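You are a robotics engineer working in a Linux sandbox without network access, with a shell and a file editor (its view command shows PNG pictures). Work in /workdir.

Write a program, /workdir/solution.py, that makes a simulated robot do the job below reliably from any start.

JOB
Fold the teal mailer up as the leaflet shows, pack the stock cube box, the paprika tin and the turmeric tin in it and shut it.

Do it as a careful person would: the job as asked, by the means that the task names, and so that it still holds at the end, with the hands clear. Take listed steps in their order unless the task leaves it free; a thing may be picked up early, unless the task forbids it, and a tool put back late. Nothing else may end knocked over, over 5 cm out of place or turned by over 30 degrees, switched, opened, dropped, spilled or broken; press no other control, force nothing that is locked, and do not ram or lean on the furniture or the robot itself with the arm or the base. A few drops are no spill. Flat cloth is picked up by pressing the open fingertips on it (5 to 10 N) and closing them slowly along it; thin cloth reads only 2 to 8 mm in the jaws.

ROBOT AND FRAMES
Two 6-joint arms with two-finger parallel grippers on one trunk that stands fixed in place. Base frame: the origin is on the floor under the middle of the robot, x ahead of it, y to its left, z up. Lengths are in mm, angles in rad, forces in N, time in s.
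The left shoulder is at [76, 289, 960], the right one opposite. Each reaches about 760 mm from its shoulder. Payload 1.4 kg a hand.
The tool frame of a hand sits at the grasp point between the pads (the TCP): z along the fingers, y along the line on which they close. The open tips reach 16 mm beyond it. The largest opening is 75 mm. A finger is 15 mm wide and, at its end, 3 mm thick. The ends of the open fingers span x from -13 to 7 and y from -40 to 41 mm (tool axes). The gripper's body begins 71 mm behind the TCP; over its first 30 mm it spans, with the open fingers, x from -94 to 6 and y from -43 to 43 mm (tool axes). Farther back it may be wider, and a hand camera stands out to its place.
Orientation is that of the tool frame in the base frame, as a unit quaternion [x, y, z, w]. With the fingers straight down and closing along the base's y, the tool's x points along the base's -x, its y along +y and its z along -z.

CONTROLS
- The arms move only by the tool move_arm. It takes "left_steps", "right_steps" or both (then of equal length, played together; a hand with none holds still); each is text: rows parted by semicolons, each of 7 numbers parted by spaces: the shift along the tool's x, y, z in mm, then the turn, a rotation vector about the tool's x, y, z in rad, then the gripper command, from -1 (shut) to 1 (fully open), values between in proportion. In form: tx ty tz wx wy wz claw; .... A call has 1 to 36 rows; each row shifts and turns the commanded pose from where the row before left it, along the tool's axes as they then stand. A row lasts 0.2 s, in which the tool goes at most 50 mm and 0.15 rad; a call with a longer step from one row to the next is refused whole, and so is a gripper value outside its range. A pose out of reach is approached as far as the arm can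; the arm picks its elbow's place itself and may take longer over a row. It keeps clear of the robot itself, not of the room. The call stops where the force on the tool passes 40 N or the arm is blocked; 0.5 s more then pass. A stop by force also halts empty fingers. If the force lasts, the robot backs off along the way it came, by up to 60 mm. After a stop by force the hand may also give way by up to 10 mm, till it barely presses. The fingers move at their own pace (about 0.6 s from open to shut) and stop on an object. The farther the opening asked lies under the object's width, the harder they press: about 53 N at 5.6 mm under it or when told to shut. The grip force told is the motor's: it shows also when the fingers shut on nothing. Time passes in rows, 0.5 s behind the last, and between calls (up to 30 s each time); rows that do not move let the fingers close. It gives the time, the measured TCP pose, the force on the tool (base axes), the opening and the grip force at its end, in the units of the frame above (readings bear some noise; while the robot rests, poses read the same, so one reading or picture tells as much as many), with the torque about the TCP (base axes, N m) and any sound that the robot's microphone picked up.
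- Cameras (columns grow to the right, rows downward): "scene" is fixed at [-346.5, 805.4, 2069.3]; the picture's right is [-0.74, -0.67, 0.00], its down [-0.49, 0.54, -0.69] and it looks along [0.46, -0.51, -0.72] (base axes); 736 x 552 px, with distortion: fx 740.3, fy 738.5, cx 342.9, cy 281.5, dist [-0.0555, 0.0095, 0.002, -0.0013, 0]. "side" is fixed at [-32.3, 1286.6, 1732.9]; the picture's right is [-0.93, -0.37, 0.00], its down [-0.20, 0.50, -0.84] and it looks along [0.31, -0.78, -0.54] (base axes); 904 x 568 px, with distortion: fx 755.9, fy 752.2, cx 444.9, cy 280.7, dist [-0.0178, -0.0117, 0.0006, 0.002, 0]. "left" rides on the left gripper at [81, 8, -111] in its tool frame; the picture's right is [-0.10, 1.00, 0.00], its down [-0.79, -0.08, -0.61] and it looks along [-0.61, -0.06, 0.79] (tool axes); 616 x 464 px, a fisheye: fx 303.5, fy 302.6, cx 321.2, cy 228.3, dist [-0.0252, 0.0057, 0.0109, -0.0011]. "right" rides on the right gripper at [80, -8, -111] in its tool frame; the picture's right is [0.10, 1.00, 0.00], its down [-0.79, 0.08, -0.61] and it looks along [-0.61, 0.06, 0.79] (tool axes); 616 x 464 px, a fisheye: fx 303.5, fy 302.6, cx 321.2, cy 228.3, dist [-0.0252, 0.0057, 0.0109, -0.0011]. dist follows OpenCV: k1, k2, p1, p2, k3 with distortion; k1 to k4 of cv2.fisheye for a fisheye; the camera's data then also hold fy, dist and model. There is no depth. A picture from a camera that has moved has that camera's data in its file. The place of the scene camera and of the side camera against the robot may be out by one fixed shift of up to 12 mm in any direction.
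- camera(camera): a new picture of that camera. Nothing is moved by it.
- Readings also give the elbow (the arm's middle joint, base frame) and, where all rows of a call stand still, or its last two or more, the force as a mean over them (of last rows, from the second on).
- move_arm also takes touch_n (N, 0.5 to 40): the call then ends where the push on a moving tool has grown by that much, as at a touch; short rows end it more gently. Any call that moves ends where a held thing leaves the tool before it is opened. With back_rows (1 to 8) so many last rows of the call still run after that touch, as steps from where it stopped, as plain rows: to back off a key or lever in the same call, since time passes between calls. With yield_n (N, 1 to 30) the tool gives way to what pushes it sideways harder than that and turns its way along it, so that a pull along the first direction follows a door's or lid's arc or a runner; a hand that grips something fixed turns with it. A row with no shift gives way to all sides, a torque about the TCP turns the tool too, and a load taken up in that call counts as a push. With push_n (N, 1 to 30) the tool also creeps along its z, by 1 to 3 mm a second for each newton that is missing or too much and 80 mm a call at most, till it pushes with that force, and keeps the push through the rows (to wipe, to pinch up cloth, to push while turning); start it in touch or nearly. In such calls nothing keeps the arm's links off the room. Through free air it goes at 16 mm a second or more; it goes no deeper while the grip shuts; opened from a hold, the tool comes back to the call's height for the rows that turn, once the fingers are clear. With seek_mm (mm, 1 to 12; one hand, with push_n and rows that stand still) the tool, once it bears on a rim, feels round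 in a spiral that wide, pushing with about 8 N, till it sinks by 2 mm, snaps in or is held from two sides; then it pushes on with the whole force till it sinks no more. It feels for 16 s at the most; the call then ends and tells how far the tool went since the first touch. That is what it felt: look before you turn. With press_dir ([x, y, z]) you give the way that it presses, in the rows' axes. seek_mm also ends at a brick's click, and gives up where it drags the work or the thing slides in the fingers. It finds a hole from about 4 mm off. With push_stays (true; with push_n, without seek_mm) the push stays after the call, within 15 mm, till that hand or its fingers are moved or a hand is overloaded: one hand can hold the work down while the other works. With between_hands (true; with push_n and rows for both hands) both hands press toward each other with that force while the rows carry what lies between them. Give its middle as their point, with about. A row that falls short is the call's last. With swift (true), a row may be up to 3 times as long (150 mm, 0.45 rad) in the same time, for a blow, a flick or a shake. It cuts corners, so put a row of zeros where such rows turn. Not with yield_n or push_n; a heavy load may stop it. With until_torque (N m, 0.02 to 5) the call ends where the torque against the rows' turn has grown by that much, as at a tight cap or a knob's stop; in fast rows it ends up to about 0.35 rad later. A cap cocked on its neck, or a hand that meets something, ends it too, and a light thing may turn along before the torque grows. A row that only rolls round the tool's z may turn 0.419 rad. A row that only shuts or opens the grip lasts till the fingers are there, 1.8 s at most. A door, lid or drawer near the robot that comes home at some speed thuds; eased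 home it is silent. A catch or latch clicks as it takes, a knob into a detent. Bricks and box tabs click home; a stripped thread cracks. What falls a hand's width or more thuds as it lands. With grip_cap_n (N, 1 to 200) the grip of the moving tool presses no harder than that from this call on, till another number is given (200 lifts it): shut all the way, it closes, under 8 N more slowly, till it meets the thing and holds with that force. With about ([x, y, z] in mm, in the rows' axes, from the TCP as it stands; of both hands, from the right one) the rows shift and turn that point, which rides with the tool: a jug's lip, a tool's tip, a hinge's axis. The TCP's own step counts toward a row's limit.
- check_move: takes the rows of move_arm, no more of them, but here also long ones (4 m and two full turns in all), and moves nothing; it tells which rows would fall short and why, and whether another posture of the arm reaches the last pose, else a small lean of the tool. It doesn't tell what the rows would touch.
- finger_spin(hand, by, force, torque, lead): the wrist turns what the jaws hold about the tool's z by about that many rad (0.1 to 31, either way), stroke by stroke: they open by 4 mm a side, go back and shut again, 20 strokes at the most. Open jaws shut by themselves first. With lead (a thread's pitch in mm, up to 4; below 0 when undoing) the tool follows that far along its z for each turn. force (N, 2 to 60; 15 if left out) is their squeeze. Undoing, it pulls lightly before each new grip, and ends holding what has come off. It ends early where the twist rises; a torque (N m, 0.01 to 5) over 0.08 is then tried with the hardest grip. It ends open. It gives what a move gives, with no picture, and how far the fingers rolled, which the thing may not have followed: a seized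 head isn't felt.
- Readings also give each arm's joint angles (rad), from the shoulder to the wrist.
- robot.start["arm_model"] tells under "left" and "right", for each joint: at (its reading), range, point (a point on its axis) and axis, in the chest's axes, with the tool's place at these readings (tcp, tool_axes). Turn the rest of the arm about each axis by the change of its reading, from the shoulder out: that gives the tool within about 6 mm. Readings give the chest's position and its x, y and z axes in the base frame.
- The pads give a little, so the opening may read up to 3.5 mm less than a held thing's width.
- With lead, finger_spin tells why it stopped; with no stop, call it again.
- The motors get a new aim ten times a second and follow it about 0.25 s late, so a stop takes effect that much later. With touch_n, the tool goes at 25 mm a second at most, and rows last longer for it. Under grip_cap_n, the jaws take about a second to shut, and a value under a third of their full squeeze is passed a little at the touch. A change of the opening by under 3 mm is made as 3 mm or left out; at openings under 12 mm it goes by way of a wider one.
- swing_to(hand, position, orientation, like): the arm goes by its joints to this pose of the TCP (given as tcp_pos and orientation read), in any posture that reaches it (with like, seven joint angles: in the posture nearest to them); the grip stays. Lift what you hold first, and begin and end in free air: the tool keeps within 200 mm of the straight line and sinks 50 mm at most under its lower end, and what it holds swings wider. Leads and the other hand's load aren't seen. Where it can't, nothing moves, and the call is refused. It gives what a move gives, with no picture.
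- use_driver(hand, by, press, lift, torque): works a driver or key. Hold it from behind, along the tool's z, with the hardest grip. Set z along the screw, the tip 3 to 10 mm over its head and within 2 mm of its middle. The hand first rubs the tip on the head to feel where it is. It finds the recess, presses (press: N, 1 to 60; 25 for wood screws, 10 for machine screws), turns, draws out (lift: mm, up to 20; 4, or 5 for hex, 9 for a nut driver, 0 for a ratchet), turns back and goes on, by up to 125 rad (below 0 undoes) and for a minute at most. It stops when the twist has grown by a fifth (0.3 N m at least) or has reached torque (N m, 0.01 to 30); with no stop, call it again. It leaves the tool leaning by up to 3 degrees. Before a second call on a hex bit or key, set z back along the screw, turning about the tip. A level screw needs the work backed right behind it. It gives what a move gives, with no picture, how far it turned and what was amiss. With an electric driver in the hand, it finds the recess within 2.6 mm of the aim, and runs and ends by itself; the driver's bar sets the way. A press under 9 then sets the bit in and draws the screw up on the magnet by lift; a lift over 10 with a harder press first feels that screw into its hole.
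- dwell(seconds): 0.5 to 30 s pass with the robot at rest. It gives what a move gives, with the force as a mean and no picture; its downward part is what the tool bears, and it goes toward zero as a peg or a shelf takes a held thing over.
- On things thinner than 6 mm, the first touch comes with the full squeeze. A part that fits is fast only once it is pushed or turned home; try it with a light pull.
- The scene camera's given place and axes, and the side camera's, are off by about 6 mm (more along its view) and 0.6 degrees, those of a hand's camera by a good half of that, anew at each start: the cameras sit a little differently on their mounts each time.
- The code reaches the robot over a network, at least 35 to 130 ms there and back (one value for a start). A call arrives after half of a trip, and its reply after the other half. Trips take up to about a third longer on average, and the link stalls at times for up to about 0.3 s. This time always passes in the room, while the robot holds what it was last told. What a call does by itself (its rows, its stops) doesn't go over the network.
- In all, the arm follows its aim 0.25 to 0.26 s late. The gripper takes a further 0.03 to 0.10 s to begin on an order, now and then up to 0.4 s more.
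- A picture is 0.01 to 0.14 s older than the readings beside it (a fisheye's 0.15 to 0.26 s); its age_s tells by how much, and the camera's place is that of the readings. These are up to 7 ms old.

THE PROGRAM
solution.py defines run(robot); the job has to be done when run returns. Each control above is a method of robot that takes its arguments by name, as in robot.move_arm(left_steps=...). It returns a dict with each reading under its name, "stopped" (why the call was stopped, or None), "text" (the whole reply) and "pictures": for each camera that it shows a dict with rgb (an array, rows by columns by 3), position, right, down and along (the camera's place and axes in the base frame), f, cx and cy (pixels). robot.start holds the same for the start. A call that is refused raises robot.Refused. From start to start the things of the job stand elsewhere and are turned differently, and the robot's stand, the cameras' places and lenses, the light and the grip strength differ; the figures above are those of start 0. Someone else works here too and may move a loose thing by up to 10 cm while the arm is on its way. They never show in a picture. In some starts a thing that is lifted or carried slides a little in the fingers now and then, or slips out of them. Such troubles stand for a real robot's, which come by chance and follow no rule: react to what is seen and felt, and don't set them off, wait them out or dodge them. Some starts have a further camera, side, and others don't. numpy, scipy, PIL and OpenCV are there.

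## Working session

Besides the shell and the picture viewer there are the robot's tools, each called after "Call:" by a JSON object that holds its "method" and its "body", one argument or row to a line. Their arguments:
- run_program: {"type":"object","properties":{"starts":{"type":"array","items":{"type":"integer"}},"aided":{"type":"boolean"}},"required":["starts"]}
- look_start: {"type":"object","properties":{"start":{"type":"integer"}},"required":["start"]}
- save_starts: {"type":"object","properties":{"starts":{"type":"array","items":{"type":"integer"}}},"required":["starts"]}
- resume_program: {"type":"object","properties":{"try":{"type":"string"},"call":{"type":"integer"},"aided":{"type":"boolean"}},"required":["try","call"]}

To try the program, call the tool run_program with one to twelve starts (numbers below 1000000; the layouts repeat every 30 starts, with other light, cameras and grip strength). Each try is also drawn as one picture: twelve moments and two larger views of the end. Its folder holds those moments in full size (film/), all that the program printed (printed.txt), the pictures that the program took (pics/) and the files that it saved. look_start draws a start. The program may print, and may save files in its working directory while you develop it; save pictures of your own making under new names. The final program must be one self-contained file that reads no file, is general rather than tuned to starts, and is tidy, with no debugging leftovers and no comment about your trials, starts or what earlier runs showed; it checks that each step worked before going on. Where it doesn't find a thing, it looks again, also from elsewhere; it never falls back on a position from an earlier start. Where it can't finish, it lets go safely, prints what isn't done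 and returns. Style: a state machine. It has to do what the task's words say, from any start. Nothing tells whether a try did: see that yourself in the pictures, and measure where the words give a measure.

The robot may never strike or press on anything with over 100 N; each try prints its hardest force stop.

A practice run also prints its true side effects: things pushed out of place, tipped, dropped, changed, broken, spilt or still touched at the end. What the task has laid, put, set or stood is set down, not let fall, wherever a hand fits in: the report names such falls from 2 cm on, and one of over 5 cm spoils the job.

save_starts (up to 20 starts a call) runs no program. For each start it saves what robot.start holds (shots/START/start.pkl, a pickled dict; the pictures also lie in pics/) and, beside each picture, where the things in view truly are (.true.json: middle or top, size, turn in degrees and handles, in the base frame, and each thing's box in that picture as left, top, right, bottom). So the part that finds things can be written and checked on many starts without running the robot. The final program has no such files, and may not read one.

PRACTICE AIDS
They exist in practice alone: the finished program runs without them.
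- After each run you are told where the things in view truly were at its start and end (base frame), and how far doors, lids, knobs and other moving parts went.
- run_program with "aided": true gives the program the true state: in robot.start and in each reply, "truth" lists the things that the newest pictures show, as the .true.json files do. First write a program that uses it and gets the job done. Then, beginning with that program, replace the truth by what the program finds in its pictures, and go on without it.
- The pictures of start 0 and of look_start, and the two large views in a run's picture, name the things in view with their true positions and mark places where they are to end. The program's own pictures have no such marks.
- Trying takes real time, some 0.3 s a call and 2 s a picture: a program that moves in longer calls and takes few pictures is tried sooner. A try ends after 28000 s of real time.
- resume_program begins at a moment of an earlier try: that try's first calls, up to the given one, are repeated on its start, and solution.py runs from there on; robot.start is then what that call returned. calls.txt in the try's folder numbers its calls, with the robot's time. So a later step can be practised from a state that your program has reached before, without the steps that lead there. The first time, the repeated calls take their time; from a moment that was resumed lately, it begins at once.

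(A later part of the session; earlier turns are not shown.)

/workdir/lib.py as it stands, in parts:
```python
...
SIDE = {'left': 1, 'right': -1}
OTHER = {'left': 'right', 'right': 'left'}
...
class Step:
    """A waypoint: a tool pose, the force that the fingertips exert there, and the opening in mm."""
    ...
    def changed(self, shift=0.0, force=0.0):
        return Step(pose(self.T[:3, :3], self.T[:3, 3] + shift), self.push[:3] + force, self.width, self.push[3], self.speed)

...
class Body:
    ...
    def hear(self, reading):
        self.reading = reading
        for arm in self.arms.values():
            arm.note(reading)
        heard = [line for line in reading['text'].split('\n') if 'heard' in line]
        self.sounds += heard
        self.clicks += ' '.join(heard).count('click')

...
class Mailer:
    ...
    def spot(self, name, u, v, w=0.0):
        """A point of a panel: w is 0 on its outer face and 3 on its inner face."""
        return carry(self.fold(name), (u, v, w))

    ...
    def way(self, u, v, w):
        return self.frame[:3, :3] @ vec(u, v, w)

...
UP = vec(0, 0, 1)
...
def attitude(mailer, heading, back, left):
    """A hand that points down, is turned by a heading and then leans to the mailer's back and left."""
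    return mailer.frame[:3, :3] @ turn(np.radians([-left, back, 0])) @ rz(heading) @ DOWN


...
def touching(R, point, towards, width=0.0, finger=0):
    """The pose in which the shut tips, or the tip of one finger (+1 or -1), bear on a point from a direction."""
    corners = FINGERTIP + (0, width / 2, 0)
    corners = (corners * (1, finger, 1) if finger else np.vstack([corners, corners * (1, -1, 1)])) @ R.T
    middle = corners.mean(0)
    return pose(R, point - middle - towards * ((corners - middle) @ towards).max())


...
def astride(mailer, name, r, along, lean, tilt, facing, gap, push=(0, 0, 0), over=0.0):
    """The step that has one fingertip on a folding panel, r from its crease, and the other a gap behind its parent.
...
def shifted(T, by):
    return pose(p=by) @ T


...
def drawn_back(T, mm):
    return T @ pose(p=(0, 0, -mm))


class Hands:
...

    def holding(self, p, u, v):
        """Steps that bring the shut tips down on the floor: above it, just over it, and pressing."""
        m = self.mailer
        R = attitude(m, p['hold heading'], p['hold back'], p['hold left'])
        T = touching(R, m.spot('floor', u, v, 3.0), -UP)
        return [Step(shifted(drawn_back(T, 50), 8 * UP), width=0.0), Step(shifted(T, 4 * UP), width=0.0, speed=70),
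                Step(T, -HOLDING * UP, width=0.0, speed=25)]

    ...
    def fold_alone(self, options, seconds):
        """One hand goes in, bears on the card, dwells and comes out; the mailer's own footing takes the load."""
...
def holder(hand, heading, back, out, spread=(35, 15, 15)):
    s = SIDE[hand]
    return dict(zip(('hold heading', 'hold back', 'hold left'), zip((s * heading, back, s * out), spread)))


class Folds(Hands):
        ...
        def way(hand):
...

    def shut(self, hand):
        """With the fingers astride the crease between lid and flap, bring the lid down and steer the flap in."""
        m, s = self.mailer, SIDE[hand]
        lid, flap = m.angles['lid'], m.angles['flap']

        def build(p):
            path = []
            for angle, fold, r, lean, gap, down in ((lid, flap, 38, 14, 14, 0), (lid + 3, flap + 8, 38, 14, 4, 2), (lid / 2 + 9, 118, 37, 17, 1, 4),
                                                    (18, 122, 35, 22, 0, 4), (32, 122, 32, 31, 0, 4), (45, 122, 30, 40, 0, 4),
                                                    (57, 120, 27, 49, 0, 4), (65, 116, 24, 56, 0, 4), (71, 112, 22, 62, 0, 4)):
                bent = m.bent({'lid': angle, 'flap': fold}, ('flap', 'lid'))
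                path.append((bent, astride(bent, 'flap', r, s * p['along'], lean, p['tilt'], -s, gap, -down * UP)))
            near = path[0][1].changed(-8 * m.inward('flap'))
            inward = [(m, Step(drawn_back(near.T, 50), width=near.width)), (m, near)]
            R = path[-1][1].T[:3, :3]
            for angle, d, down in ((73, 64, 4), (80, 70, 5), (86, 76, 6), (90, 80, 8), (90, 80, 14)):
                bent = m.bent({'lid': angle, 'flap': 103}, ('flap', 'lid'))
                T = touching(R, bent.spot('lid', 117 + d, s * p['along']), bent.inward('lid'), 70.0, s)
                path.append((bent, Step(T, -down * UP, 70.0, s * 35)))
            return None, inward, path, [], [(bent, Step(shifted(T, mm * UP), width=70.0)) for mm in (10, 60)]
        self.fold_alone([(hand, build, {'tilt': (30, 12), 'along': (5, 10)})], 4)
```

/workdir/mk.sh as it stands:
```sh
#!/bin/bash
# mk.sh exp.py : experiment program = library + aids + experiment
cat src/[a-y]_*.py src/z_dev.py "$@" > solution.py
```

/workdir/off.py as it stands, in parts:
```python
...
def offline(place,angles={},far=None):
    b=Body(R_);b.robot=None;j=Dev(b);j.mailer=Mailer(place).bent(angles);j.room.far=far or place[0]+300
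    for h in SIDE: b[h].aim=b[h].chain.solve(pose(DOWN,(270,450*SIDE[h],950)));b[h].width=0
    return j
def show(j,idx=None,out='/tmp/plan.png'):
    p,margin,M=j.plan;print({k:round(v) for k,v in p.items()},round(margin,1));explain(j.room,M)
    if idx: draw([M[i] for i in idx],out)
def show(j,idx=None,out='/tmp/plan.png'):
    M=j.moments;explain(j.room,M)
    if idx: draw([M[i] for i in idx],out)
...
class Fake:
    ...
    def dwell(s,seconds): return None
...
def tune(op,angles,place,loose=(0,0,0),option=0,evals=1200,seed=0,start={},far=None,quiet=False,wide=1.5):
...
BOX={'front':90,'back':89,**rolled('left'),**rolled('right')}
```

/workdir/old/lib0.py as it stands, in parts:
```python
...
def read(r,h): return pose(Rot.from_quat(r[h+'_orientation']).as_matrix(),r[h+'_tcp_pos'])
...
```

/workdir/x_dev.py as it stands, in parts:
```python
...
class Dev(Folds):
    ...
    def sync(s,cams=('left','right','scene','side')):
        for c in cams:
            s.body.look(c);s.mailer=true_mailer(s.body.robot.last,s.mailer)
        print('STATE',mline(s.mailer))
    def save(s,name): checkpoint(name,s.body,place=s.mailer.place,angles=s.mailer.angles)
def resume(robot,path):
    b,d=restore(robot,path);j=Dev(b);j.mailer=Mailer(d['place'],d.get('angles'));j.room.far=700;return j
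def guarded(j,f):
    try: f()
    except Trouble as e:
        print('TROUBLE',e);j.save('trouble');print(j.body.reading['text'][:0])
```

View /workdir/runs/079_start11/film.png

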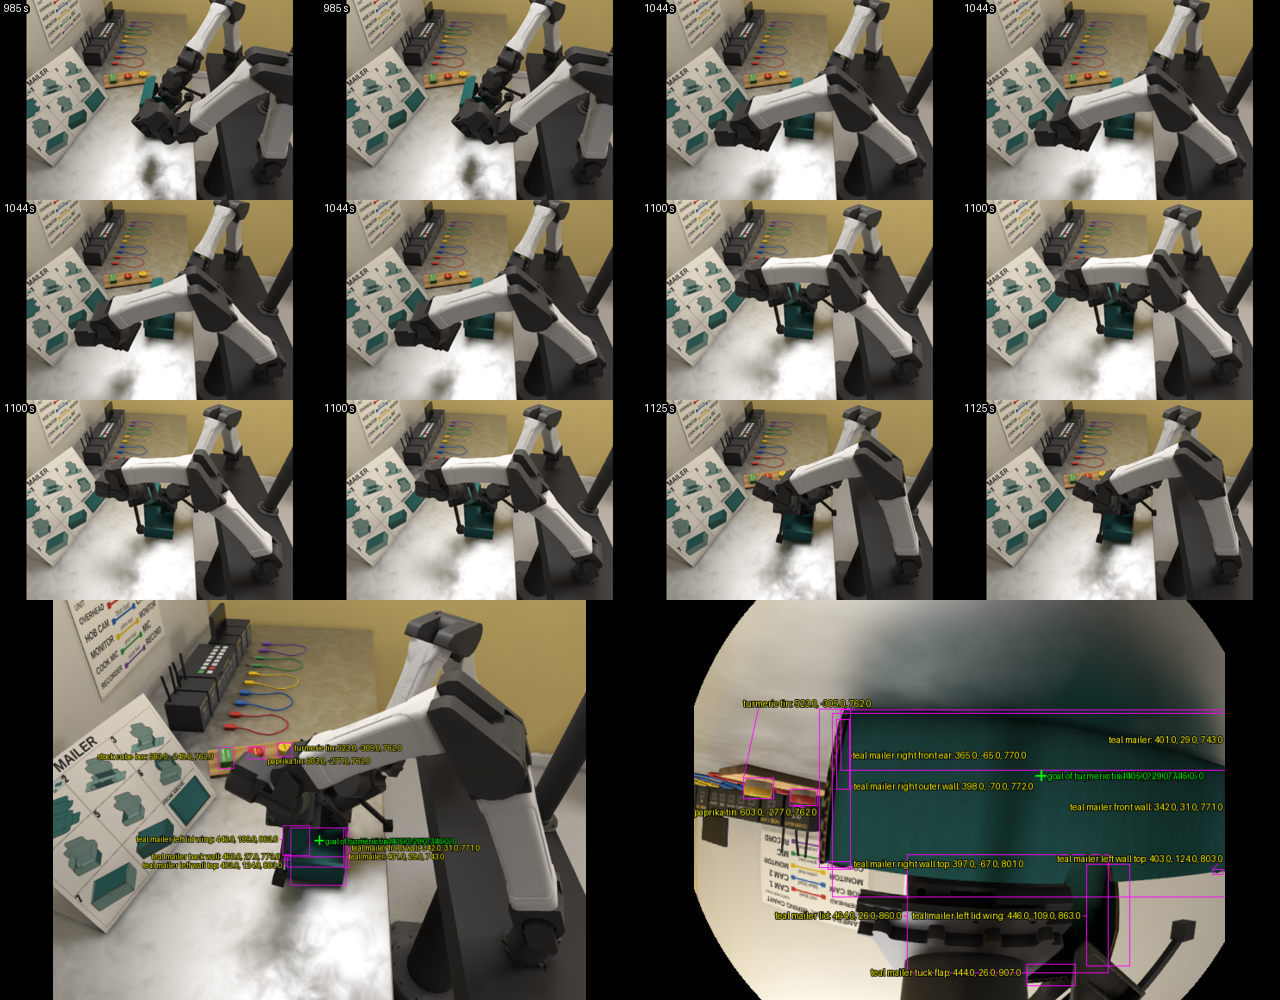

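```bash
cd /workdir && ls runs/079_start11/ runs/079_start11/film runs/079_start11/pics | head -50; cat mont.py
```

```text
runs/079_start11/:
calls.txt
ck_trouble.pkl
film
film.png
pics
printed.txt
solution.py

runs/079_start11/film:
00_985s.png
01_985s.png
02_1044s.png
03_1044s.png
04_1044s.png
05_1044s.png
06_1100s.png
07_1100s.png
08_1100s.png
09_1100s.png
10_1125s.png
11_1125s.png

runs/079_start11/pics:
644_side.json
644_side.png
import sys
from PIL import Image
# usage: mont.py out cols scale files...
out,cols,sc=sys.argv[1],int(sys.argv[2]),float(sys.argv[3])
ims=[Image.open(f).convert('RGB') for f in sys.argv[4:]]
ims=[i.resize((int(i.width*sc),int(i.height*sc)),Image.LANCZOS) for i in ims]
w=max(i.width for i in ims);h=max(i.height for i in ims)
W=Image.new('RGB',(w*min(cols,len(ims)),h*((len(ims)+cols-1)//cols)))
for k,i in enumerate(ims): W.paste(i,(k%cols*w,k//cols*h))
W.save(out)
```

```bash
cd /workdir && sed -i 's/(lid \/ 2 + 9, 118, 37, 17, 1, 4),/(lid \/ 2 + 9, 108, 37, 17, 1, 4),/; s/(18, 122, 35, 22, 0, 4), (32, 122, 32, 31, 0, 4), (45, 122, 30, 40, 0, 4),/(18, 114, 35, 22, 0, 4), (32, 114, 32, 31, 0, 4), (45, 114, 30, 40, 0, 4),/; s/(57, 120, 27, 49, 0, 4), (65, 116, 24, 56, 0, 4)/(57, 114, 27, 49, 0, 4), (65, 114, 24, 56, 0, 4)/' src/h_folds.py && cat src/[a-y]_*.py > lib.py && cat > /tmp/t.py <<'EOF'
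exec(open('off.py').read())
j=offline((396,13,-2),{**BOX,'left wing':103,'right wing':103,'flap':68,'lid':1},700)
j.shut('left');show(j,[1,4,7,10,13])
EOF
OMP_NUM_THREADS=1 python3 /tmp/t.py
```

```text
   plan left 15.4 tilt=50 along=-4
```

View /tmp/plan.png

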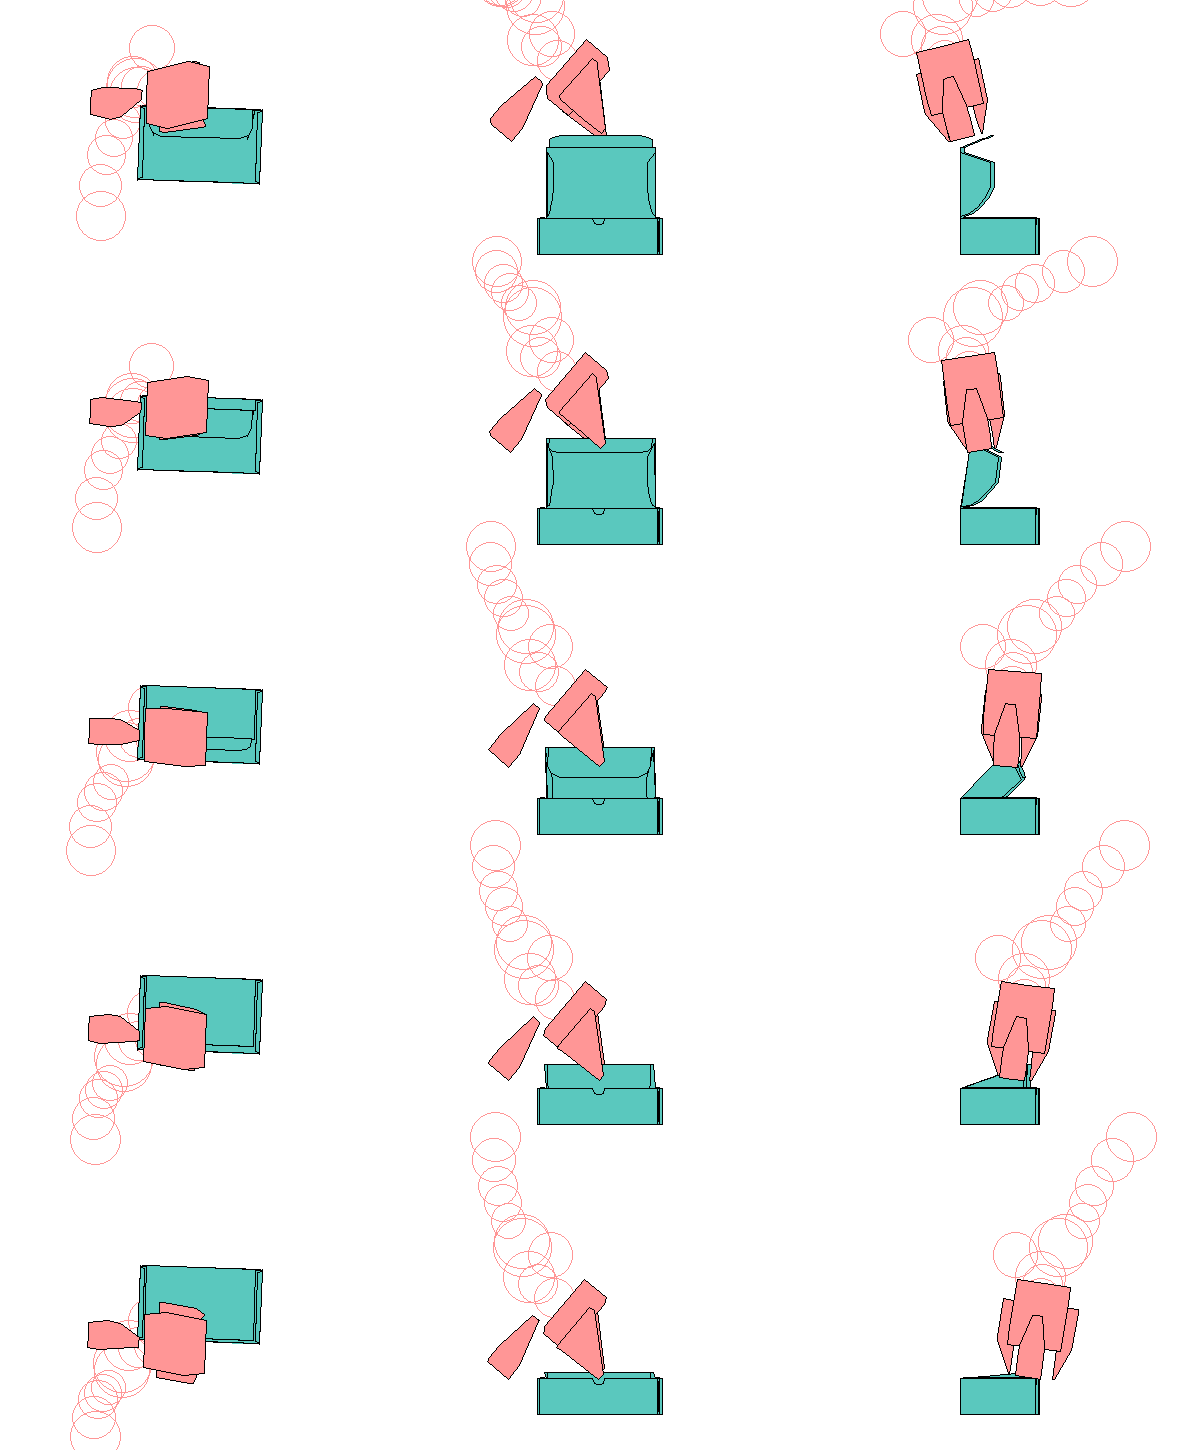

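```bash
cd /workdir && cat > e.py <<'EOF'
def run(robot):
    j=resume(robot,'078_start11/ck_wl.pkl');j.slow=True
    def f():
        j.shut('left');j.sync();j.save('shut')
        j.body.hear(j.body.robot.dwell(seconds=5));j.sync()
    guarded(j,f)
EOF
./mk.sh x_dev.py e.py
```

```text
(no output)
```

Call:
{"method": "resume_program", "body": {
  "try": "078_start11",
  "call": 568,
  "aided": true
}}

```text
start 11: the program ran to its end; ended at 1120 s after 31 calls; force stops 0; side effects: kit box lid is still touched; picture: runs/080_start11/film.png
truly, at the start (base frame, mm): teal mailer middle [364.0, 84.0, 741.0], turned -96.0 degrees; stock cube box middle [683.0, -249.0, 762.0], turned -71.0 degrees; teal mailer inside top [368.0, 84.0, 743.0], turned -96.0 degrees; paprika tin middle [603.0, -277.0, 762.0], turned -71.0 degrees; turmeric tin middle [523.0, -305.0, 762.0], turned -71.0 degrees; teal mailer front wall middle [277.0, 93.0, 741.0], turned to 0.0 degrees (shut 90.0, open 0.0); teal mailer right front ear middle [265.0, -27.0, 741.0], turned to -0.0 degrees (shut 90.0, open 0.0); teal mailer right outer wall middle [351.0, -43.0, 741.0], turned to -0.0 degrees (shut 90.0, open 0.0); teal mailer right wall top middle [347.0, -75.0, 741.0], turned to 0.0 degrees (shut 90.0, open 0.0); teal mailer right inner wall middle [344.0, -107.0, 741.0], turned to 0.0 degrees (shut 90.0, open 0.0); teal mailer left front ear middle [290.0, 214.0, 741.0], turned to -0.0 degrees (shut 90.0, open 0.0); teal mailer back wall middle [452.0, 75.0, 741.0], turned to -0.0 degrees (shut 90.0, open 0.0); teal mailer right back ear middle [437.0, -45.0, 741.0], turned to 0.0 degrees (shut 90.0, open 0.0); teal mailer left outer wall middle [377.0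, 211.0, 741.0], turned to -0.0 degrees (shut 90.0, open 0.0); teal mailer left wall top middle [381.0, 243.0, 741.0], turned to 0.0 degrees (shut 90.0, open 0.0); teal mailer left back ear middle [463.0, 195.0, 741.0], turned to 0.0 degrees (shut 90.0, open 0.0)
truly, at the end (base frame, mm): teal mailer middle [414.0, 10.0, 741.0], turned -92.0 degrees; stock cube box middle [683.0, -249.0, 762.0], turned -71.0 degrees; paprika tin middle [603.0, -277.0, 762.0], turned -71.0 degrees; turmeric tin middle [523.0, -305.0, 762.0], turned -71.0 degrees; teal mailer tuck flap middle [351.0, 12.0, 850.0], turned to 55.2 degrees (shut 90.0, open 0.0); teal mailer lid middle [423.0, 9.0, 830.0], turned to 57.0 degrees (shut 90.0, open 0.0); teal mailer front wall middle [355.0, 12.0, 770.0], turned to 90.8 degrees (shut 90.0, open 0.0); teal mailer left lid wing middle [414.0, 92.0, 813.0], turned to 102.6 degrees (shut 90.0, open 0.0); teal mailer left wall top middle [417.0, 105.0, 800.0], turned to 85.0 degrees (shut 90.0, open 0.0); teal mailer left front ear middle [385.0, 106.0, 769.0], turned to 89.5 degrees (shut 90.0, open 0.0); teal mailer left inner wall middle [417.0, 101.0, 772.0], turned to 94.3 degrees (shut 90.0, open 0.0); teal mailer left outer wall middle [417.0, 108.0, 771.0], turned to 89.5 degrees (shut 90.0, open 0.0); teal mailer right inner wall middle [411.0, -82.0, 772.0], turned to 98.5 degrees (shut 90.0, open 0.0); teal mailer right outer wall middle [411.0, -89.0, 771.0], turned to 89.6 degrees (shut 90.0, open 0.0); teal mailer back wall middle [472.0, 8.0, 771.0], turned to 91.1 degrees (shut 90.0, open 0.0); goods board middle [603.0, -277.0, 746.0], turned -71.0 degrees
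truly, parts that move: teal mailer front wall turns from 90 (shut) to 0 (open) degrees: 0 at the start, 0 to 91.3 on the way, 90.8 at the end; teal mailer right front ear turns from 90 (shut) to 0 (open) degrees: -0 at the start, -0 to -0 on the way, -0 at the end; teal mailer right outer wall turns from 90 (shut) to 0 (open) degrees: -0 at the start, -0 to 89.6 on the way, 89.6 at the end; teal mailer right wall top turns from 90 (shut) to 0 (open) degrees: 0 at the start, 0 to 80.7 on the way, 80.7 at the end; teal mailer right inner wall turns from 90 (shut) to 0 (open) degrees: 0 at the start, 0 to 98.5 on the way, 98.5 at the end; teal mailer left front ear turns from 90 (shut) to 0 (open) degrees: -0 at the start, -0 to 89.5 on the way, 89.5 at the end; teal mailer back wall turns from 90 (shut) to 0 (open) degrees: -0 at the start, -0 to 91.3 on the way, 91.1 at the end; teal mailer right back ear turns from 90 (shut) to 0 (open) degrees: 0 at the start, 0 to 0 on the way, 0 at the end
  travel right [([317., -18., 898]), ([290., -237., 930])] M(396,13,-2) F=90 B=91 oL=90 oR=90 tL=85 tR=81 iL=94 wL=103 wR=103 flap=68 
  plan left 15.7 tilt=46 along=0 
  travel left [([447., 202., 1041]), ([458., 58., 980])] 
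  1.0 lag[1 0 1] P[0 0 0] H1 s0 w53/52 iR=98 lid=2 flap=69 
  2.0 lag[0 0 3] P[0 0 -2] H0 s0 w44/43 lid=6 flap=78 
  3.0 lag[3 0 1] P[0 0 -4] H1 s0 w40/40 lid=9 flap=109 
  4.0 lag[-2 0 -4] P[0 0 -4] H0 s0 w37/37 lid=13 flap=116 
  5.0 lag[-5 0 -8] P[0 0 -4] H0 s0 w37/37 lid=23 
  5.7 lag[-2 3 -5] P[0 0 -5] H0 s0 w37/38 M(399,10,-1) lid=39 flap=115 
  6.7 lag[4 3 0] P[0 0 -6] H1 s0 w40/40 M(404,10,-1) lid=58 flap=102 
  7.7 lag[-2 -1 6] P[1 1 -6] H-1 s0 w44/42 M(417,9,-2) lid=73 flap=78 
  8.7 lag[-2 -3 8] P[0 0 -5] H-1 s0 w47/46 lid=81 flap=69 
  9.7 lag[2 1 6] P[-1 0 -4] H-1 s0 w64/63 flap=68 
  10.7 lag[-2 -2 4] P[0 0 -4] H0 s0 w70/70 lid=83 
  11.7 lag[-5 2 -1] P[0 0 -4] H-1 s0 w70/70 lid=84 flap=62 
  12.7 lag[-10 5 -6] P[-1 0 -7] H0 s0 w70/70 F=91 lid=85 flap=57 
  12.9 lag[-10 7 -7] P[-2 1 -8] H0 s0 w70/70 lid=86 flap=55 
  13.1 lag[-9 10 -6] P[-3 1 -9] H0 s0 w70/70 flap=53 
  14.0 lag[-9 12 -7] P[-4 3 -16] H0 s0 w70/70 flap=49 
  held lid=87 flap=45 
STATE (414.1,9.7,-1.9) F=91 B=91 lid=57 flap=55 eLF=90 eRF=90 eLB=90 eRB=90 oL=90 oR=90 tL=85 tR=81 iL=94 iR=98 wL=103 wR=103
CHECKPOINT shut call 594
STATE (414.1,9.7,-1.8) F=91 B=91 lid=57 flap=55 eLF=90 eRF=90 eLB=90 eRB=90 oL=90 oR=90 tL=85 tR=81 iL=94 iR=98 wL=103 wR=103
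```

```bash
cd /workdir && python3 - <<'EOF'
s=open('src/h_folds.py').read()
i=s.index('    def shut(self, hand):')
s=s[:i]+'''    def shut(self, hand):
        """One hand stands behind the box. The other steers the flap in with one finger and presses the lid down with the second."""
        m, s = self.mailer, SIDE[hand]
        lid, flap = m.angles['lid'], m.angles['flap']

        def build(p):
            path = []
            for angle, fold, r, gap, press in ((lid, flap, 36, 14, 0), (lid + 5, flap + 10, 36, 6, 2), (lid / 2 + 12, 100, 35, 3, 5),
                                               (26, 112, 34, 2, 7), (40, 115, 33, 2, 9), (52, 115, 32, 2, 10),
                                               (62, 115, 31, 1, 10), (67, 115, 30, 0, 10), (71, 113, 29, 0, 9)):
                bent = m.bent({'lid': angle, 'flap': fold}, ('flap', 'lid'))
                push = press * bent.inward('flap') + min(press, 2) * bent.inward('lid')
                path.append((bent, astride(bent, 'flap', r, s * p['along'], max(14, angle - 12), p['tilt'], -s, gap, push)))
            near = path[0][1].changed(-8 * m.inward('flap'))
            inward = [(m, Step(drawn_back(near.T, 50), width=near.width)), (m, near)]
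            R = path[-1][1].T[:3, :3]
            for angle, d, down in ((73, 64, 4), (80, 70, 5), (86, 76, 6), (90, 80, 8), (90, 80, 12)):
                bent = m.bent({'lid': angle, 'flap': 103}, ('flap', 'lid'))
                T = touching(R, bent.spot('lid', 117 + d, s * p['along']), bent.inward('lid'), 72.0, s)
                path.append((bent, Step(T, -down * UP, 72.0, s * 36)))
            outward = [(bent, Step(shifted(T, mm * UP), width=72.0)) for mm in (10, 60)]
            return self.holding(p, 70, s * p['along'], 0.0), inward, path, [], outward
        self.fold([(hand, build, {'tilt': (40, 12), 'along': (-10, 15), **holder(OTHER[hand], -70, 30, 45)})], 6)
'''
open('src/h_folds.py','w').write(s)
s=open('src/g_hands.py').read()
s=s.replace("def holding(self, p, u, v):","def holding(self, p, u, v, w=3.0):").replace("T = touching(R, m.spot('floor', u, v, 3.0), -UP)\n        return [Step(shifted(drawn_back(T, 50)","T = touching(R, m.spot('floor', u, v, w), -UP)\n        return [Step(shifted(drawn_back(T, 50)")
open('src/g_hands.py','w').write(s)
EOF
cat src/[a-y]_*.py > lib.py && cat > /tmp/t.py <<'EOF'
exec(open('off.py').read())
A={**BOX,'left wing':103,'right wing':103,'flap':68,'lid':1}
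h=sys.argv[1]
for st in ({'hold heading':70*SIDE[h]},{'hold heading':0},{'hold heading':-70*SIDE[h]}):
  j=tune(lambda j:j.shut(h),A,(396,13,-2),start=st,evals=700)
EOF
export OMP_NUM_THREADS=1; python3 /tmp/t.py left > /tmp/a.txt & python3 /tmp/t.py right > /tmp/b.txt; wait; cat /tmp/a.txt /tmp/b.txt
```

```text
left [396.  13.  -2.] cost 2.5 margin 10.5 {'tilt': 48, 'along': -27, 'hold heading': 19, 'hold back': 18, 'hold left': -45}
     
left [396.  13.  -2.] cost 2.4 margin 10.6 {'tilt': 48, 'along': -28, 'hold heading': 16, 'hold back': 17, 'hold left': -44}
     
left [396.  13.  -2.] cost 4.8 margin 10.2 {'tilt': 59, 'along': -15, 'hold heading': 18, 'hold back': 17, 'hold left': -45}
     
right [396.  13.  -2.] cost 3.2 margin 9.7 {'tilt': 47, 'along': -24, 'hold heading': -14, 'hold back': 14, 'hold left': 46}
     l:card=10@1
right [396.  13.  -2.] cost 3.2 margin 9.9 {'tilt': 45, 'along': -26, 'hold heading': -12, 'hold back': 14, 'hold left': 44}
     l:card=10@1
right [396.  13.  -2.] cost 5.2 margin 8.7 {'tilt': 53, 'along': -8, 'hold heading': -17, 'hold back': 15, 'hold left': 49}
     l:card=9@6
```

```bash
cd /workdir && sed -i "s/{'tilt': (40, 12), 'along': (-10, 15), \*\*holder(OTHER\[hand\], -70, 30, 45)}/{'tilt': (47, 12), 'along': (-25, 12), **holder(OTHER[hand], -16, 17, 45)}/" src/h_folds.py && cat src/[a-y]_*.py > lib.py && ./mk.sh x_dev.py e.py
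```

```text
(no output)
```

Call:
{"method": "resume_program", "body": {
  "try": "078_start11",
  "call": 568,
  "aided": true
}}

```text
start 11: the program ran to its end; ended at 1135 s after 37 calls; force stops 0; side effects: none; picture: runs/081_start11/film.png
truly, at the start (base frame, mm): teal mailer middle [364.0, 84.0, 741.0], turned -96.0 degrees; stock cube box middle [683.0, -249.0, 762.0], turned -71.0 degrees; teal mailer inside top [368.0, 84.0, 743.0], turned -96.0 degrees; paprika tin middle [603.0, -277.0, 762.0], turned -71.0 degrees; turmeric tin middle [523.0, -305.0, 762.0], turned -71.0 degrees; teal mailer front wall middle [277.0, 93.0, 741.0], turned to 0.0 degrees (shut 90.0, open 0.0); teal mailer right front ear middle [265.0, -27.0, 741.0], turned to -0.0 degrees (shut 90.0, open 0.0); teal mailer right outer wall middle [351.0, -43.0, 741.0], turned to -0.0 degrees (shut 90.0, open 0.0); teal mailer right wall top middle [347.0, -75.0, 741.0], turned to 0.0 degrees (shut 90.0, open 0.0); teal mailer right inner wall middle [344.0, -107.0, 741.0], turned to 0.0 degrees (shut 90.0, open 0.0); teal mailer left front ear middle [290.0, 214.0, 741.0], turned to -0.0 degrees (shut 90.0, open 0.0); teal mailer back wall middle [452.0, 75.0, 741.0], turned to -0.0 degrees (shut 90.0, open 0.0); teal mailer right back ear middle [437.0, -45.0, 741.0], turned to 0.0 degrees (shut 90.0, open 0.0); teal mailer left outer wall middle [377.0, 211.0, 741.0], turned to -0.0 degrees (shut 90.0, open 0.0); teal mailer left wall top middle [381.0, 243.0, 741.0], turned to 0.0 degrees (shut 90.0, open 0.0); teal mailer left back ear middle [463.0, 195.0, 741.0], turned to 0.0 degrees (shut 90.0, open 0.0)
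truly, at the end (base frame, mm): teal mailer middle [366.0, 11.0, 741.0], turned -94.0 degrees; stock cube box middle [683.0, -249.0, 762.0], turned -71.0 degrees; paprika tin middle [603.0, -277.0, 762.0], turned -71.0 degrees; turmeric tin middle [523.0, -305.0, 762.0], turned -71.0 degrees; teal mailer lid middle [370.0, 11.0, 818.0], turned to 70.5 degrees (shut 90.0, open 0.0); teal mailer tuck flap middle [313.0, 15.0, 812.0], turned to 100.7 degrees (shut 90.0, open 0.0); teal mailer back wall middle [425.0, 7.0, 771.0], turned to 90.3 degrees (shut 90.0, open 0.0); teal mailer right lid wing middle [357.0, -71.0, 799.0], turned to 102.6 degrees (shut 90.0, open 0.0); teal mailer front wall middle [306.0, 15.0, 770.0], turned to 88.6 degrees (shut 90.0, open 0.0); teal mailer right wall top middle [360.0, -84.0, 800.0], turned to 80.5 degrees (shut 90.0, open 0.0); teal mailer left lid wing middle [368.0, 94.0, 799.0], turned to 102.5 degrees (shut 90.0, open 0.0); teal mailer right inner wall middle [360.0, -80.0, 772.0], turned to 98.7 degrees (shut 90.0, open 0.0); teal mailer right outer wall middle [359.0, -87.0, 771.0], turned to 89.6 degrees (shut 90.0, open 0.0); teal mailer left wall top middle [372.0, 106.0, 800.0], turned to 85.1 degrees (shut 90.0, open 0.0); teal mailer left inner wall middle [372.0, 102.0, 772.0], turned to 94.2 degrees (shut 90.0, open 0.0); teal mailer left front ear middle [339.0, 108.0, 770.0], turned to 89.5 degrees (shut 90.0, open 0.0)
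truly, parts that move: teal mailer front wall turns from 90 (shut) to 0 (open) degrees: 0 at the start, 0 to 90.4 on the way, 88.6 at the end; teal mailer right front ear turns from 90 (shut) to 0 (open) degrees: -0 at the start, -0 to -0 on the way, -0 at the end; teal mailer right outer wall turns from 90 (shut) to 0 (open) degrees: -0 at the start, -0 to 89.6 on the way, 89.6 at the end; teal mailer right wall top turns from 90 (shut) to 0 (open) degrees: 0 at the start, 0 to 80.7 on the way, 80.5 at the end; teal mailer right inner wall turns from 90 (shut) to 0 (open) degrees: 0 at the start, 0 to 98.7 on the way, 98.7 at the end; teal mailer left front ear turns from 90 (shut) to 0 (open) degrees: -0 at the start, -0 to 89.5 on the way, 89.5 at the end; teal mailer back wall turns from 90 (shut) to 0 (open) degrees: -0 at the start, -0 to 91 on the way, 90.3 at the end; teal mailer right back ear turns from 90 (shut) to 0 (open) degrees: 0 at the start, 0 to 0 on the way, 0 at the end
  plan left 10.4 tilt=46 along=-29 hold heading=16 hold back=15 hold left=-42 M(396,13,-2) F=90 B=91 oL=90 oR=90 tL=85 tR=81 iL=94 iR=98 wL=103 wR=103 
  travel right [([317., -18., 898]), ([363., -165., 997]), ([459., -219., 818]), ([479., -63., 798])] flap=68 
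  travel left [([447., 202., 1041]), ([458., 29., 979])] 
  1.0 lag[2 1 2] P[0 0 0] H15 s1 w50/50 lid=3 
  2.0 lag[9 3 4] P[-2 0 -2] H15 s1 w44/44 lid=6 flap=85 
  3.0 lag[-2 -1 0] P[1 0 -4] H14 s0 w40/40 lid=8 flap=107 
  4.0 lag[-12 -2 -7] P[4 0 -5] H16 s1 w38/37 M(399,12,-2) lid=15 flap=116 
  4.7 lag[-14 4 -16] P[5 0 -5] H14 s4 w38/38 M(399,11,742,-1) lid=20 
  5.0 lag[-12 3 -14] P[5 1 -8] H14 s4 w39/39 M(399,11,744,-1,t2) lid=30 
  5.4 lag[3 4 4] P[4 1 -8] H15 s5 w42/41 M(399,12,-2) lid=47 
  6.4 lag[-10 -3 -1] P[7 1 -6] H17 s4 w47/45 M(400,14,750,-3,t9) lid=62 
  7.4 lag[-10 -3 -2] P[7 1 -5] H15 s4 w50/50 M(401,14,755,-3,t13) B=90 lid=74 flap=114 
  8.4 lag[-13 -3 -4] P[5 0 -4] H14 s4 w52/53 M(401,14,753,-3,t12) iR=99 lid=77 flap=116 
  9.0 lag[-12 -3 -3] P[7 0 -7] H15 s4 w56/56 M(400,14,752,-3,t10) B=89 lid=78 
  10.0 lag[6 5 2] P[-4 -1 -8] H15 s3 w72/72 M(378,8,-5) F=88 B=90 lid=75 wL=102 flap=102 
  11.0 lag[-2 4 -3] P[-2 0 -8] H14 s5 w72/72 M(378,8,742,-5) 
  12.0 lag[-10 2 -9] P[-2 1 -9] H14 s5 w72/72 flap=104 
  12.2 lag[-10 1 -10] P[-3 1 -11] H16 s4 w72/72 F=87 lid=76 
  12.4 lag[-11 2 -11] P[-4 1 -12] H14 s4 w72/72 
  12.6 lag[-11 2 -12] P[-4 1 -13] H15 s3 w72/72 
  12.8 lag[-12 2 -13] P[-4 1 -13] H15 s3 w72/72 M(378,8,-5) flap=105 
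  13.0 lag[-10 8 -13] P[-5 1 -13] H15 s3 w72/72 M(375,2,742,-5) F=86 lid=77 
  14.0 lag[-11 8 -12] P[-4 2 -17] H13 s4 w72/72 M(375,2,-5) 
  held M(375,1,-5) 
STATE (365.7,11.1,-3.8) F=89 B=90 lid=70 flap=101 eLF=90 eRF=90 eLB=90 eRB=90 oL=90 oR=90 tL=85 tR=80 iL=94 iR=99 wL=102 wR=103
CHECKPOINT shut call 600
STATE (365.7,11.1,-3.8) F=89 B=90 lid=70 flap=101 eLF=90 eRF=90 eLB=90 eRB=90 oL=90 oR=90 tL=85 tR=80 iL=94 iR=99 wL=102 wR=103
```

```bash
cd /workdir && python3 - <<'EOF'
s=open('src/h_folds.py').read()
i=s.index('    def shut(self, hand):')
s=s[:i]+'''    def tuck(self, hand):
        """One hand stands behind the box. The other, astride lid and flap, steers the flap in behind the front wall."""
        m, s = self.mailer, SIDE[hand]
        lid, flap = m.angles['lid'], m.angles['flap']

        def build(p):
            path = []
            for angle, fold, r, gap, press in ((lid, flap, 36, 14, 0), (lid + 5, flap + 10, 36, 6, 0), (lid / 2 + 12, 100, 34, 3, 0),
                                               (26, 112, 32, 1, 0), (40, 115, 31, 1, 2), (52, 115, 30, 1, 5),
                                               (61, 115, 29, 1, 6.5), (66, 115, 28, 0, 6.5), (71, 113, 26, 0, 6)):
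                bent = m.bent({'lid': angle, 'flap': fold}, ('flap', 'lid'))
                push = press * bent.inward('flap') + min(1, (angle - lid) / 12) * (2.5 * bent.inward('lid') - UP)
                path.append((bent, astride(bent, 'flap', r, s * p['along'], max(14, angle - 12), p['tilt'], -s, gap, push)))
            near = path[0][1].changed(-8 * m.inward('flap'))
            inward = [(m, Step(drawn_back(near.T, 50), width=near.width)), (m, near)]
            last, rest = path[-1][1], m.bent({'lid': 70, 'flap': 101}, ('flap', 'lid'))
            T = shifted(last.T, m.way(-8, 0, 0))
            loose = [Step(T, -3 * UP, last.width + 16)] * 2 + [Step(drawn_back(T, mm), width=last.width + 16) for mm in (10, 60)]
            return self.holding(p, 68, s * p['along'], 0.0), inward, path, [], [(rest, step) for step in loose]
        self.fold([(hand, build, {'tilt': (47, 12), 'along': (-25, 12), **holder(OTHER[hand], -16, 15, 44)})], 0.5)

    def press_lid(self, hand):
        m, s = self.mailer, SIDE[hand]

        def build(p):
            R = attitude(m, s * p['heading'], p['back'], s * p['out'])

            def placed(angle, push=0.0, off=0.0):
                bent = m.bent({'lid': angle, 'flap': 180 - angle}, ('lid', 'flap'))
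                return bent, Step(touching(R, bent.spot('lid', 117 + 92, 0, -off), bent.inward('lid')), -push * UP, 0.0)
            start = m.angles['lid']
            bearing = [placed(start + (90 - start) * t, push) for t, push in ((0, 2), (0.35, 5), (0.7, 7), (1, 9), (1, 15))]
            return None, [placed(start, 0, 45), placed(start, 0, 8)], bearing, [], [placed(90, 0, 5), placed(90, 0, 60)]
        self.fold_alone([(hand, build, {'heading': (-40, 30), 'back': (-5, 10), 'out': (10, 10)})], 10)
'''
open('src/h_folds.py','w').write(s)
EOF
cat src/[a-y]_*.py > lib.py; cat > e.py <<'EOF'
def run(robot):
    j=resume(robot,'078_start11/ck_wl.pkl');j.slow=False
    def f():
        j.tuck('left');j.sync();j.save('tuck')
        j.press_lid('left');j.sync();j.save('shut')
        j.body.hear(j.body.robot.dwell(seconds=15));j.sync()
    guarded(j,f)
EOF
./mk.sh x_dev.py e.py
```

```text
(no output)
```

Call:
{"method": "resume_program", "body": {
  "try": "078_start11",
  "call": 568,
  "aided": true
}}

```text
start 11: the program ran to its end; ended at 1156 s after 41 calls; force stops 0; side effects: none; picture: runs/082_start11/film.png
truly, at the start (base frame, mm): teal mailer middle [364.0, 84.0, 741.0], turned -96.0 degrees; stock cube box middle [683.0, -249.0, 762.0], turned -71.0 degrees; teal mailer inside top [368.0, 84.0, 743.0], turned -96.0 degrees; paprika tin middle [603.0, -277.0, 762.0], turned -71.0 degrees; turmeric tin middle [523.0, -305.0, 762.0], turned -71.0 degrees; teal mailer front wall middle [277.0, 93.0, 741.0], turned to 0.0 degrees (shut 90.0, open 0.0); teal mailer right front ear middle [265.0, -27.0, 741.0], turned to -0.0 degrees (shut 90.0, open 0.0); teal mailer right outer wall middle [351.0, -43.0, 741.0], turned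 to -0.0 degrees (shut 90.0, open 0.0); teal mailer right wall top middle [347.0, -75.0, 741.0], turned to 0.0 degrees (shut 90.0, open 0.0); teal mailer right inner wall middle [344.0, -107.0, 741.0], turned to 0.0 degrees (shut 90.0, open 0.0); teal mailer left front ear middle [290.0, 214.0, 741.0], turned to -0.0 degrees (shut 90.0, open 0.0); teal mailer back wall middle [452.0, 75.0, 741.0], turned to -0.0 degrees (shut 90.0, open 0.0); teal mailer right back ear middle [437.0, -45.0, 741.0], turned to 0.0 degrees (shut 90.0, open 0.0); teal mailer left outer wall middle [377.0, 211.0, 741.0], turned to -0.0 degrees (shut 90.0, open 0.0); teal mailer left wall top middle [381.0, 243.0, 741.0], turned to 0.0 degrees (shut 90.0, open 0.0); teal mailer left back ear middle [463.0, 195.0, 741.0], turned to 0.0 degrees (shut 90.0, open 0.0)
truly, at the end (base frame, mm): stock cube box middle [683.0, -249.0, 762.0], turned -71.0 degrees; paprika tin middle [603.0, -277.0, 762.0], turned -71.0 degrees; turmeric tin middle [523.0, -305.0, 762.0], turned -71.0 degrees; teal mailer lid middle [393.0, 17.0, 797.0], turned to 91.4 degrees (shut 90.0, open 0.0); teal mailer front wall middle [333.0, 21.0, 770.0], turned to 89.3 degrees (shut 90.0, open 0.0); teal mailer tuck flap middle [336.0, 21.0, 769.0], turned to 88.1 degrees (shut 90.0, open 0.0); teal mailer left wall top middle [400.0, 112.0, 800.0], turned to 85.1 degrees (shut 90.0, open 0.0); teal mailer right wall top middle [384.0, -78.0, 800.0], turned to 80.6 degrees (shut 90.0, open 0.0); teal mailer left lid wing middle [399.0, 99.0, 776.0], turned to 102.7 degrees (shut 90.0, open 0.0); teal mailer back wall middle [450.0, 12.0, 771.0], turned to 90.9 degrees (shut 90.0, open 0.0); teal mailer left inner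 wall middle [399.0, 108.0, 772.0], turned to 94.2 degrees (shut 90.0, open 0.0); teal mailer left front ear middle [367.0, 114.0, 769.0], turned to 89.5 degrees (shut 90.0, open 0.0); teal mailer right inner wall middle [384.0, -74.0, 772.0], turned to 98.6 degrees (shut 90.0, open 0.0); teal mailer left outer wall middle [400.0, 115.0, 771.0], turned to 89.5 degrees (shut 90.0, open 0.0); teal mailer right outer wall middle [384.0, -82.0, 771.0], turned to 89.6 degrees (shut 90.0, open 0.0); goods board middle [603.0, -277.0, 746.0], turned -71.0 degrees
truly, parts that move: teal mailer front wall turns from 90 (shut) to 0 (open) degrees: 0 at the start, 0 to 90.4 on the way, 89.3 at the end; teal mailer right front ear turns from 90 (shut) to 0 (open) degrees: -0 at the start, -0 to -0 on the way, -0 at the end; teal mailer right outer wall turns from 90 (shut) to 0 (open) degrees: -0 at the start, -0 to 89.6 on the way, 89.6 at the end; teal mailer right wall top turns from 90 (shut) to 0 (open) degrees: 0 at the start, 0 to 80.7 on the way, 80.6 at the end; teal mailer right inner wall turns from 90 (shut) to 0 (open) degrees: 0 at the start, 0 to 98.6 on the way, 98.6 at the end; teal mailer left front ear turns from 90 (shut) to 0 (open) degrees: -0 at the start, -0 to 89.5 on the way, 89.5 at the end; teal mailer back wall turns from 90 (shut) to 0 (open) degrees: -0 at the start, -0 to 91.3 on the way, 90.9 at the end; teal mailer right back ear turns from 90 (shut) to 0 (open) degrees: 0 at the start, 0 to 0 on the way, 0 at the end
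  plan left 9.4 tilt=46 along=-27 hold heading=16 hold back=18 hold left=-44 M(396,13,-2) F=90 B=91 oL=90 oR=90 tL=85 tR=81 iL=94 iR=98 wL=103 wR=103 
  1.0 lag[2 2 0] P[0 0 0] H15 s1 w50/50 lid=2 flap=68 
  2.0 lag[2 1 -2] P[-1 0 -1] H13 s1 w44/44 lid=5 flap=77 
  3.0 lag[5 7 -4] P[-2 0 -2] H14 s1 w40/39 lid=10 flap=96 
  4.0 lag[-5 4 -9] P[-1 1 -3] H17 s1 w34/34 lid=19 flap=111 
  4.8 lag[-4 5 -8] P[0 2 -5] H15 s1 w35/35 M(397,12,-1) lid=30 flap=116 
  5.6 lag[-2 4 -3] P[2 2 -6] H16 s2 w39/38 M(398,13,742,-1) lid=45 
  6.6 lag[-7 2 -4] P[5 2 -6] H16 s2 w42/43 M(399,13,749,-2,t8) lid=61 
  7.5 lag[-10 1 -1] P[5 2 -6] H15 s2 w46/46 M(400,14,753,-2,t11) lid=73 
  8.5 lag[-8 0 -1] P[3 2 -5] H16 s2 w49/49 M(399,14,751,-2,t9) B=90 lid=79 flap=111 
  9.0 lag[-4 -1 1] P[3 2 -5] H14 s2 w49/51 M(399,14,748,-2,t7) B=89 lid=83 flap=110 
  held 
STATE (391.6,16.6,-4.5) F=88 B=89 lid=78 flap=97 eLF=90 eRF=90 eLB=90 eRB=90 oL=90 oR=90 tL=85 tR=81 iL=94 iR=99 wL=103 wR=103
CHECKPOINT tuck call 590
  plan left 17.6 heading=-40 back=-5 out=10 M(392,17,-5) F=88 eLF=90 iR=99 lid=78 flap=97 
  1.0 lag[3 -2 5] P[0 0 -2] H1 s0 F=89 B=90 lid=80 flap=96 
  2.0 lag[3 -3 8] P[0 0 -4] H1 s0 lid=86 flap=93 
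  3.0 lag[3 -2 10] P[1 -1 -5] H1 s0 lid=91 flap=88 
  4.0 lag[4 -2 6] P[1 -1 -6] H1 s0 B=91 lid=92 
  5.0 lag[4 -2 6] P[1 -1 -12] H1 s0 
  held 
STATE (391.8,16.7,-4.6) F=89 B=91 lid=91 flap=88 eLF=90 eRF=90 eLB=90 eRB=90 oL=90 oR=90 tL=85 tR=81 iL=94 iR=99 wL=103 wR=103
CHECKPOINT shut call 604
STATE (391.8,16.7,-4.6) F=89 B=91 lid=91 flap=88 eLF=90 eRF=90 eLB=90 eRB=90 oL=90 oR=90 tL=85 tR=81 iL=94 iR=99 wL=103 wR=103
```

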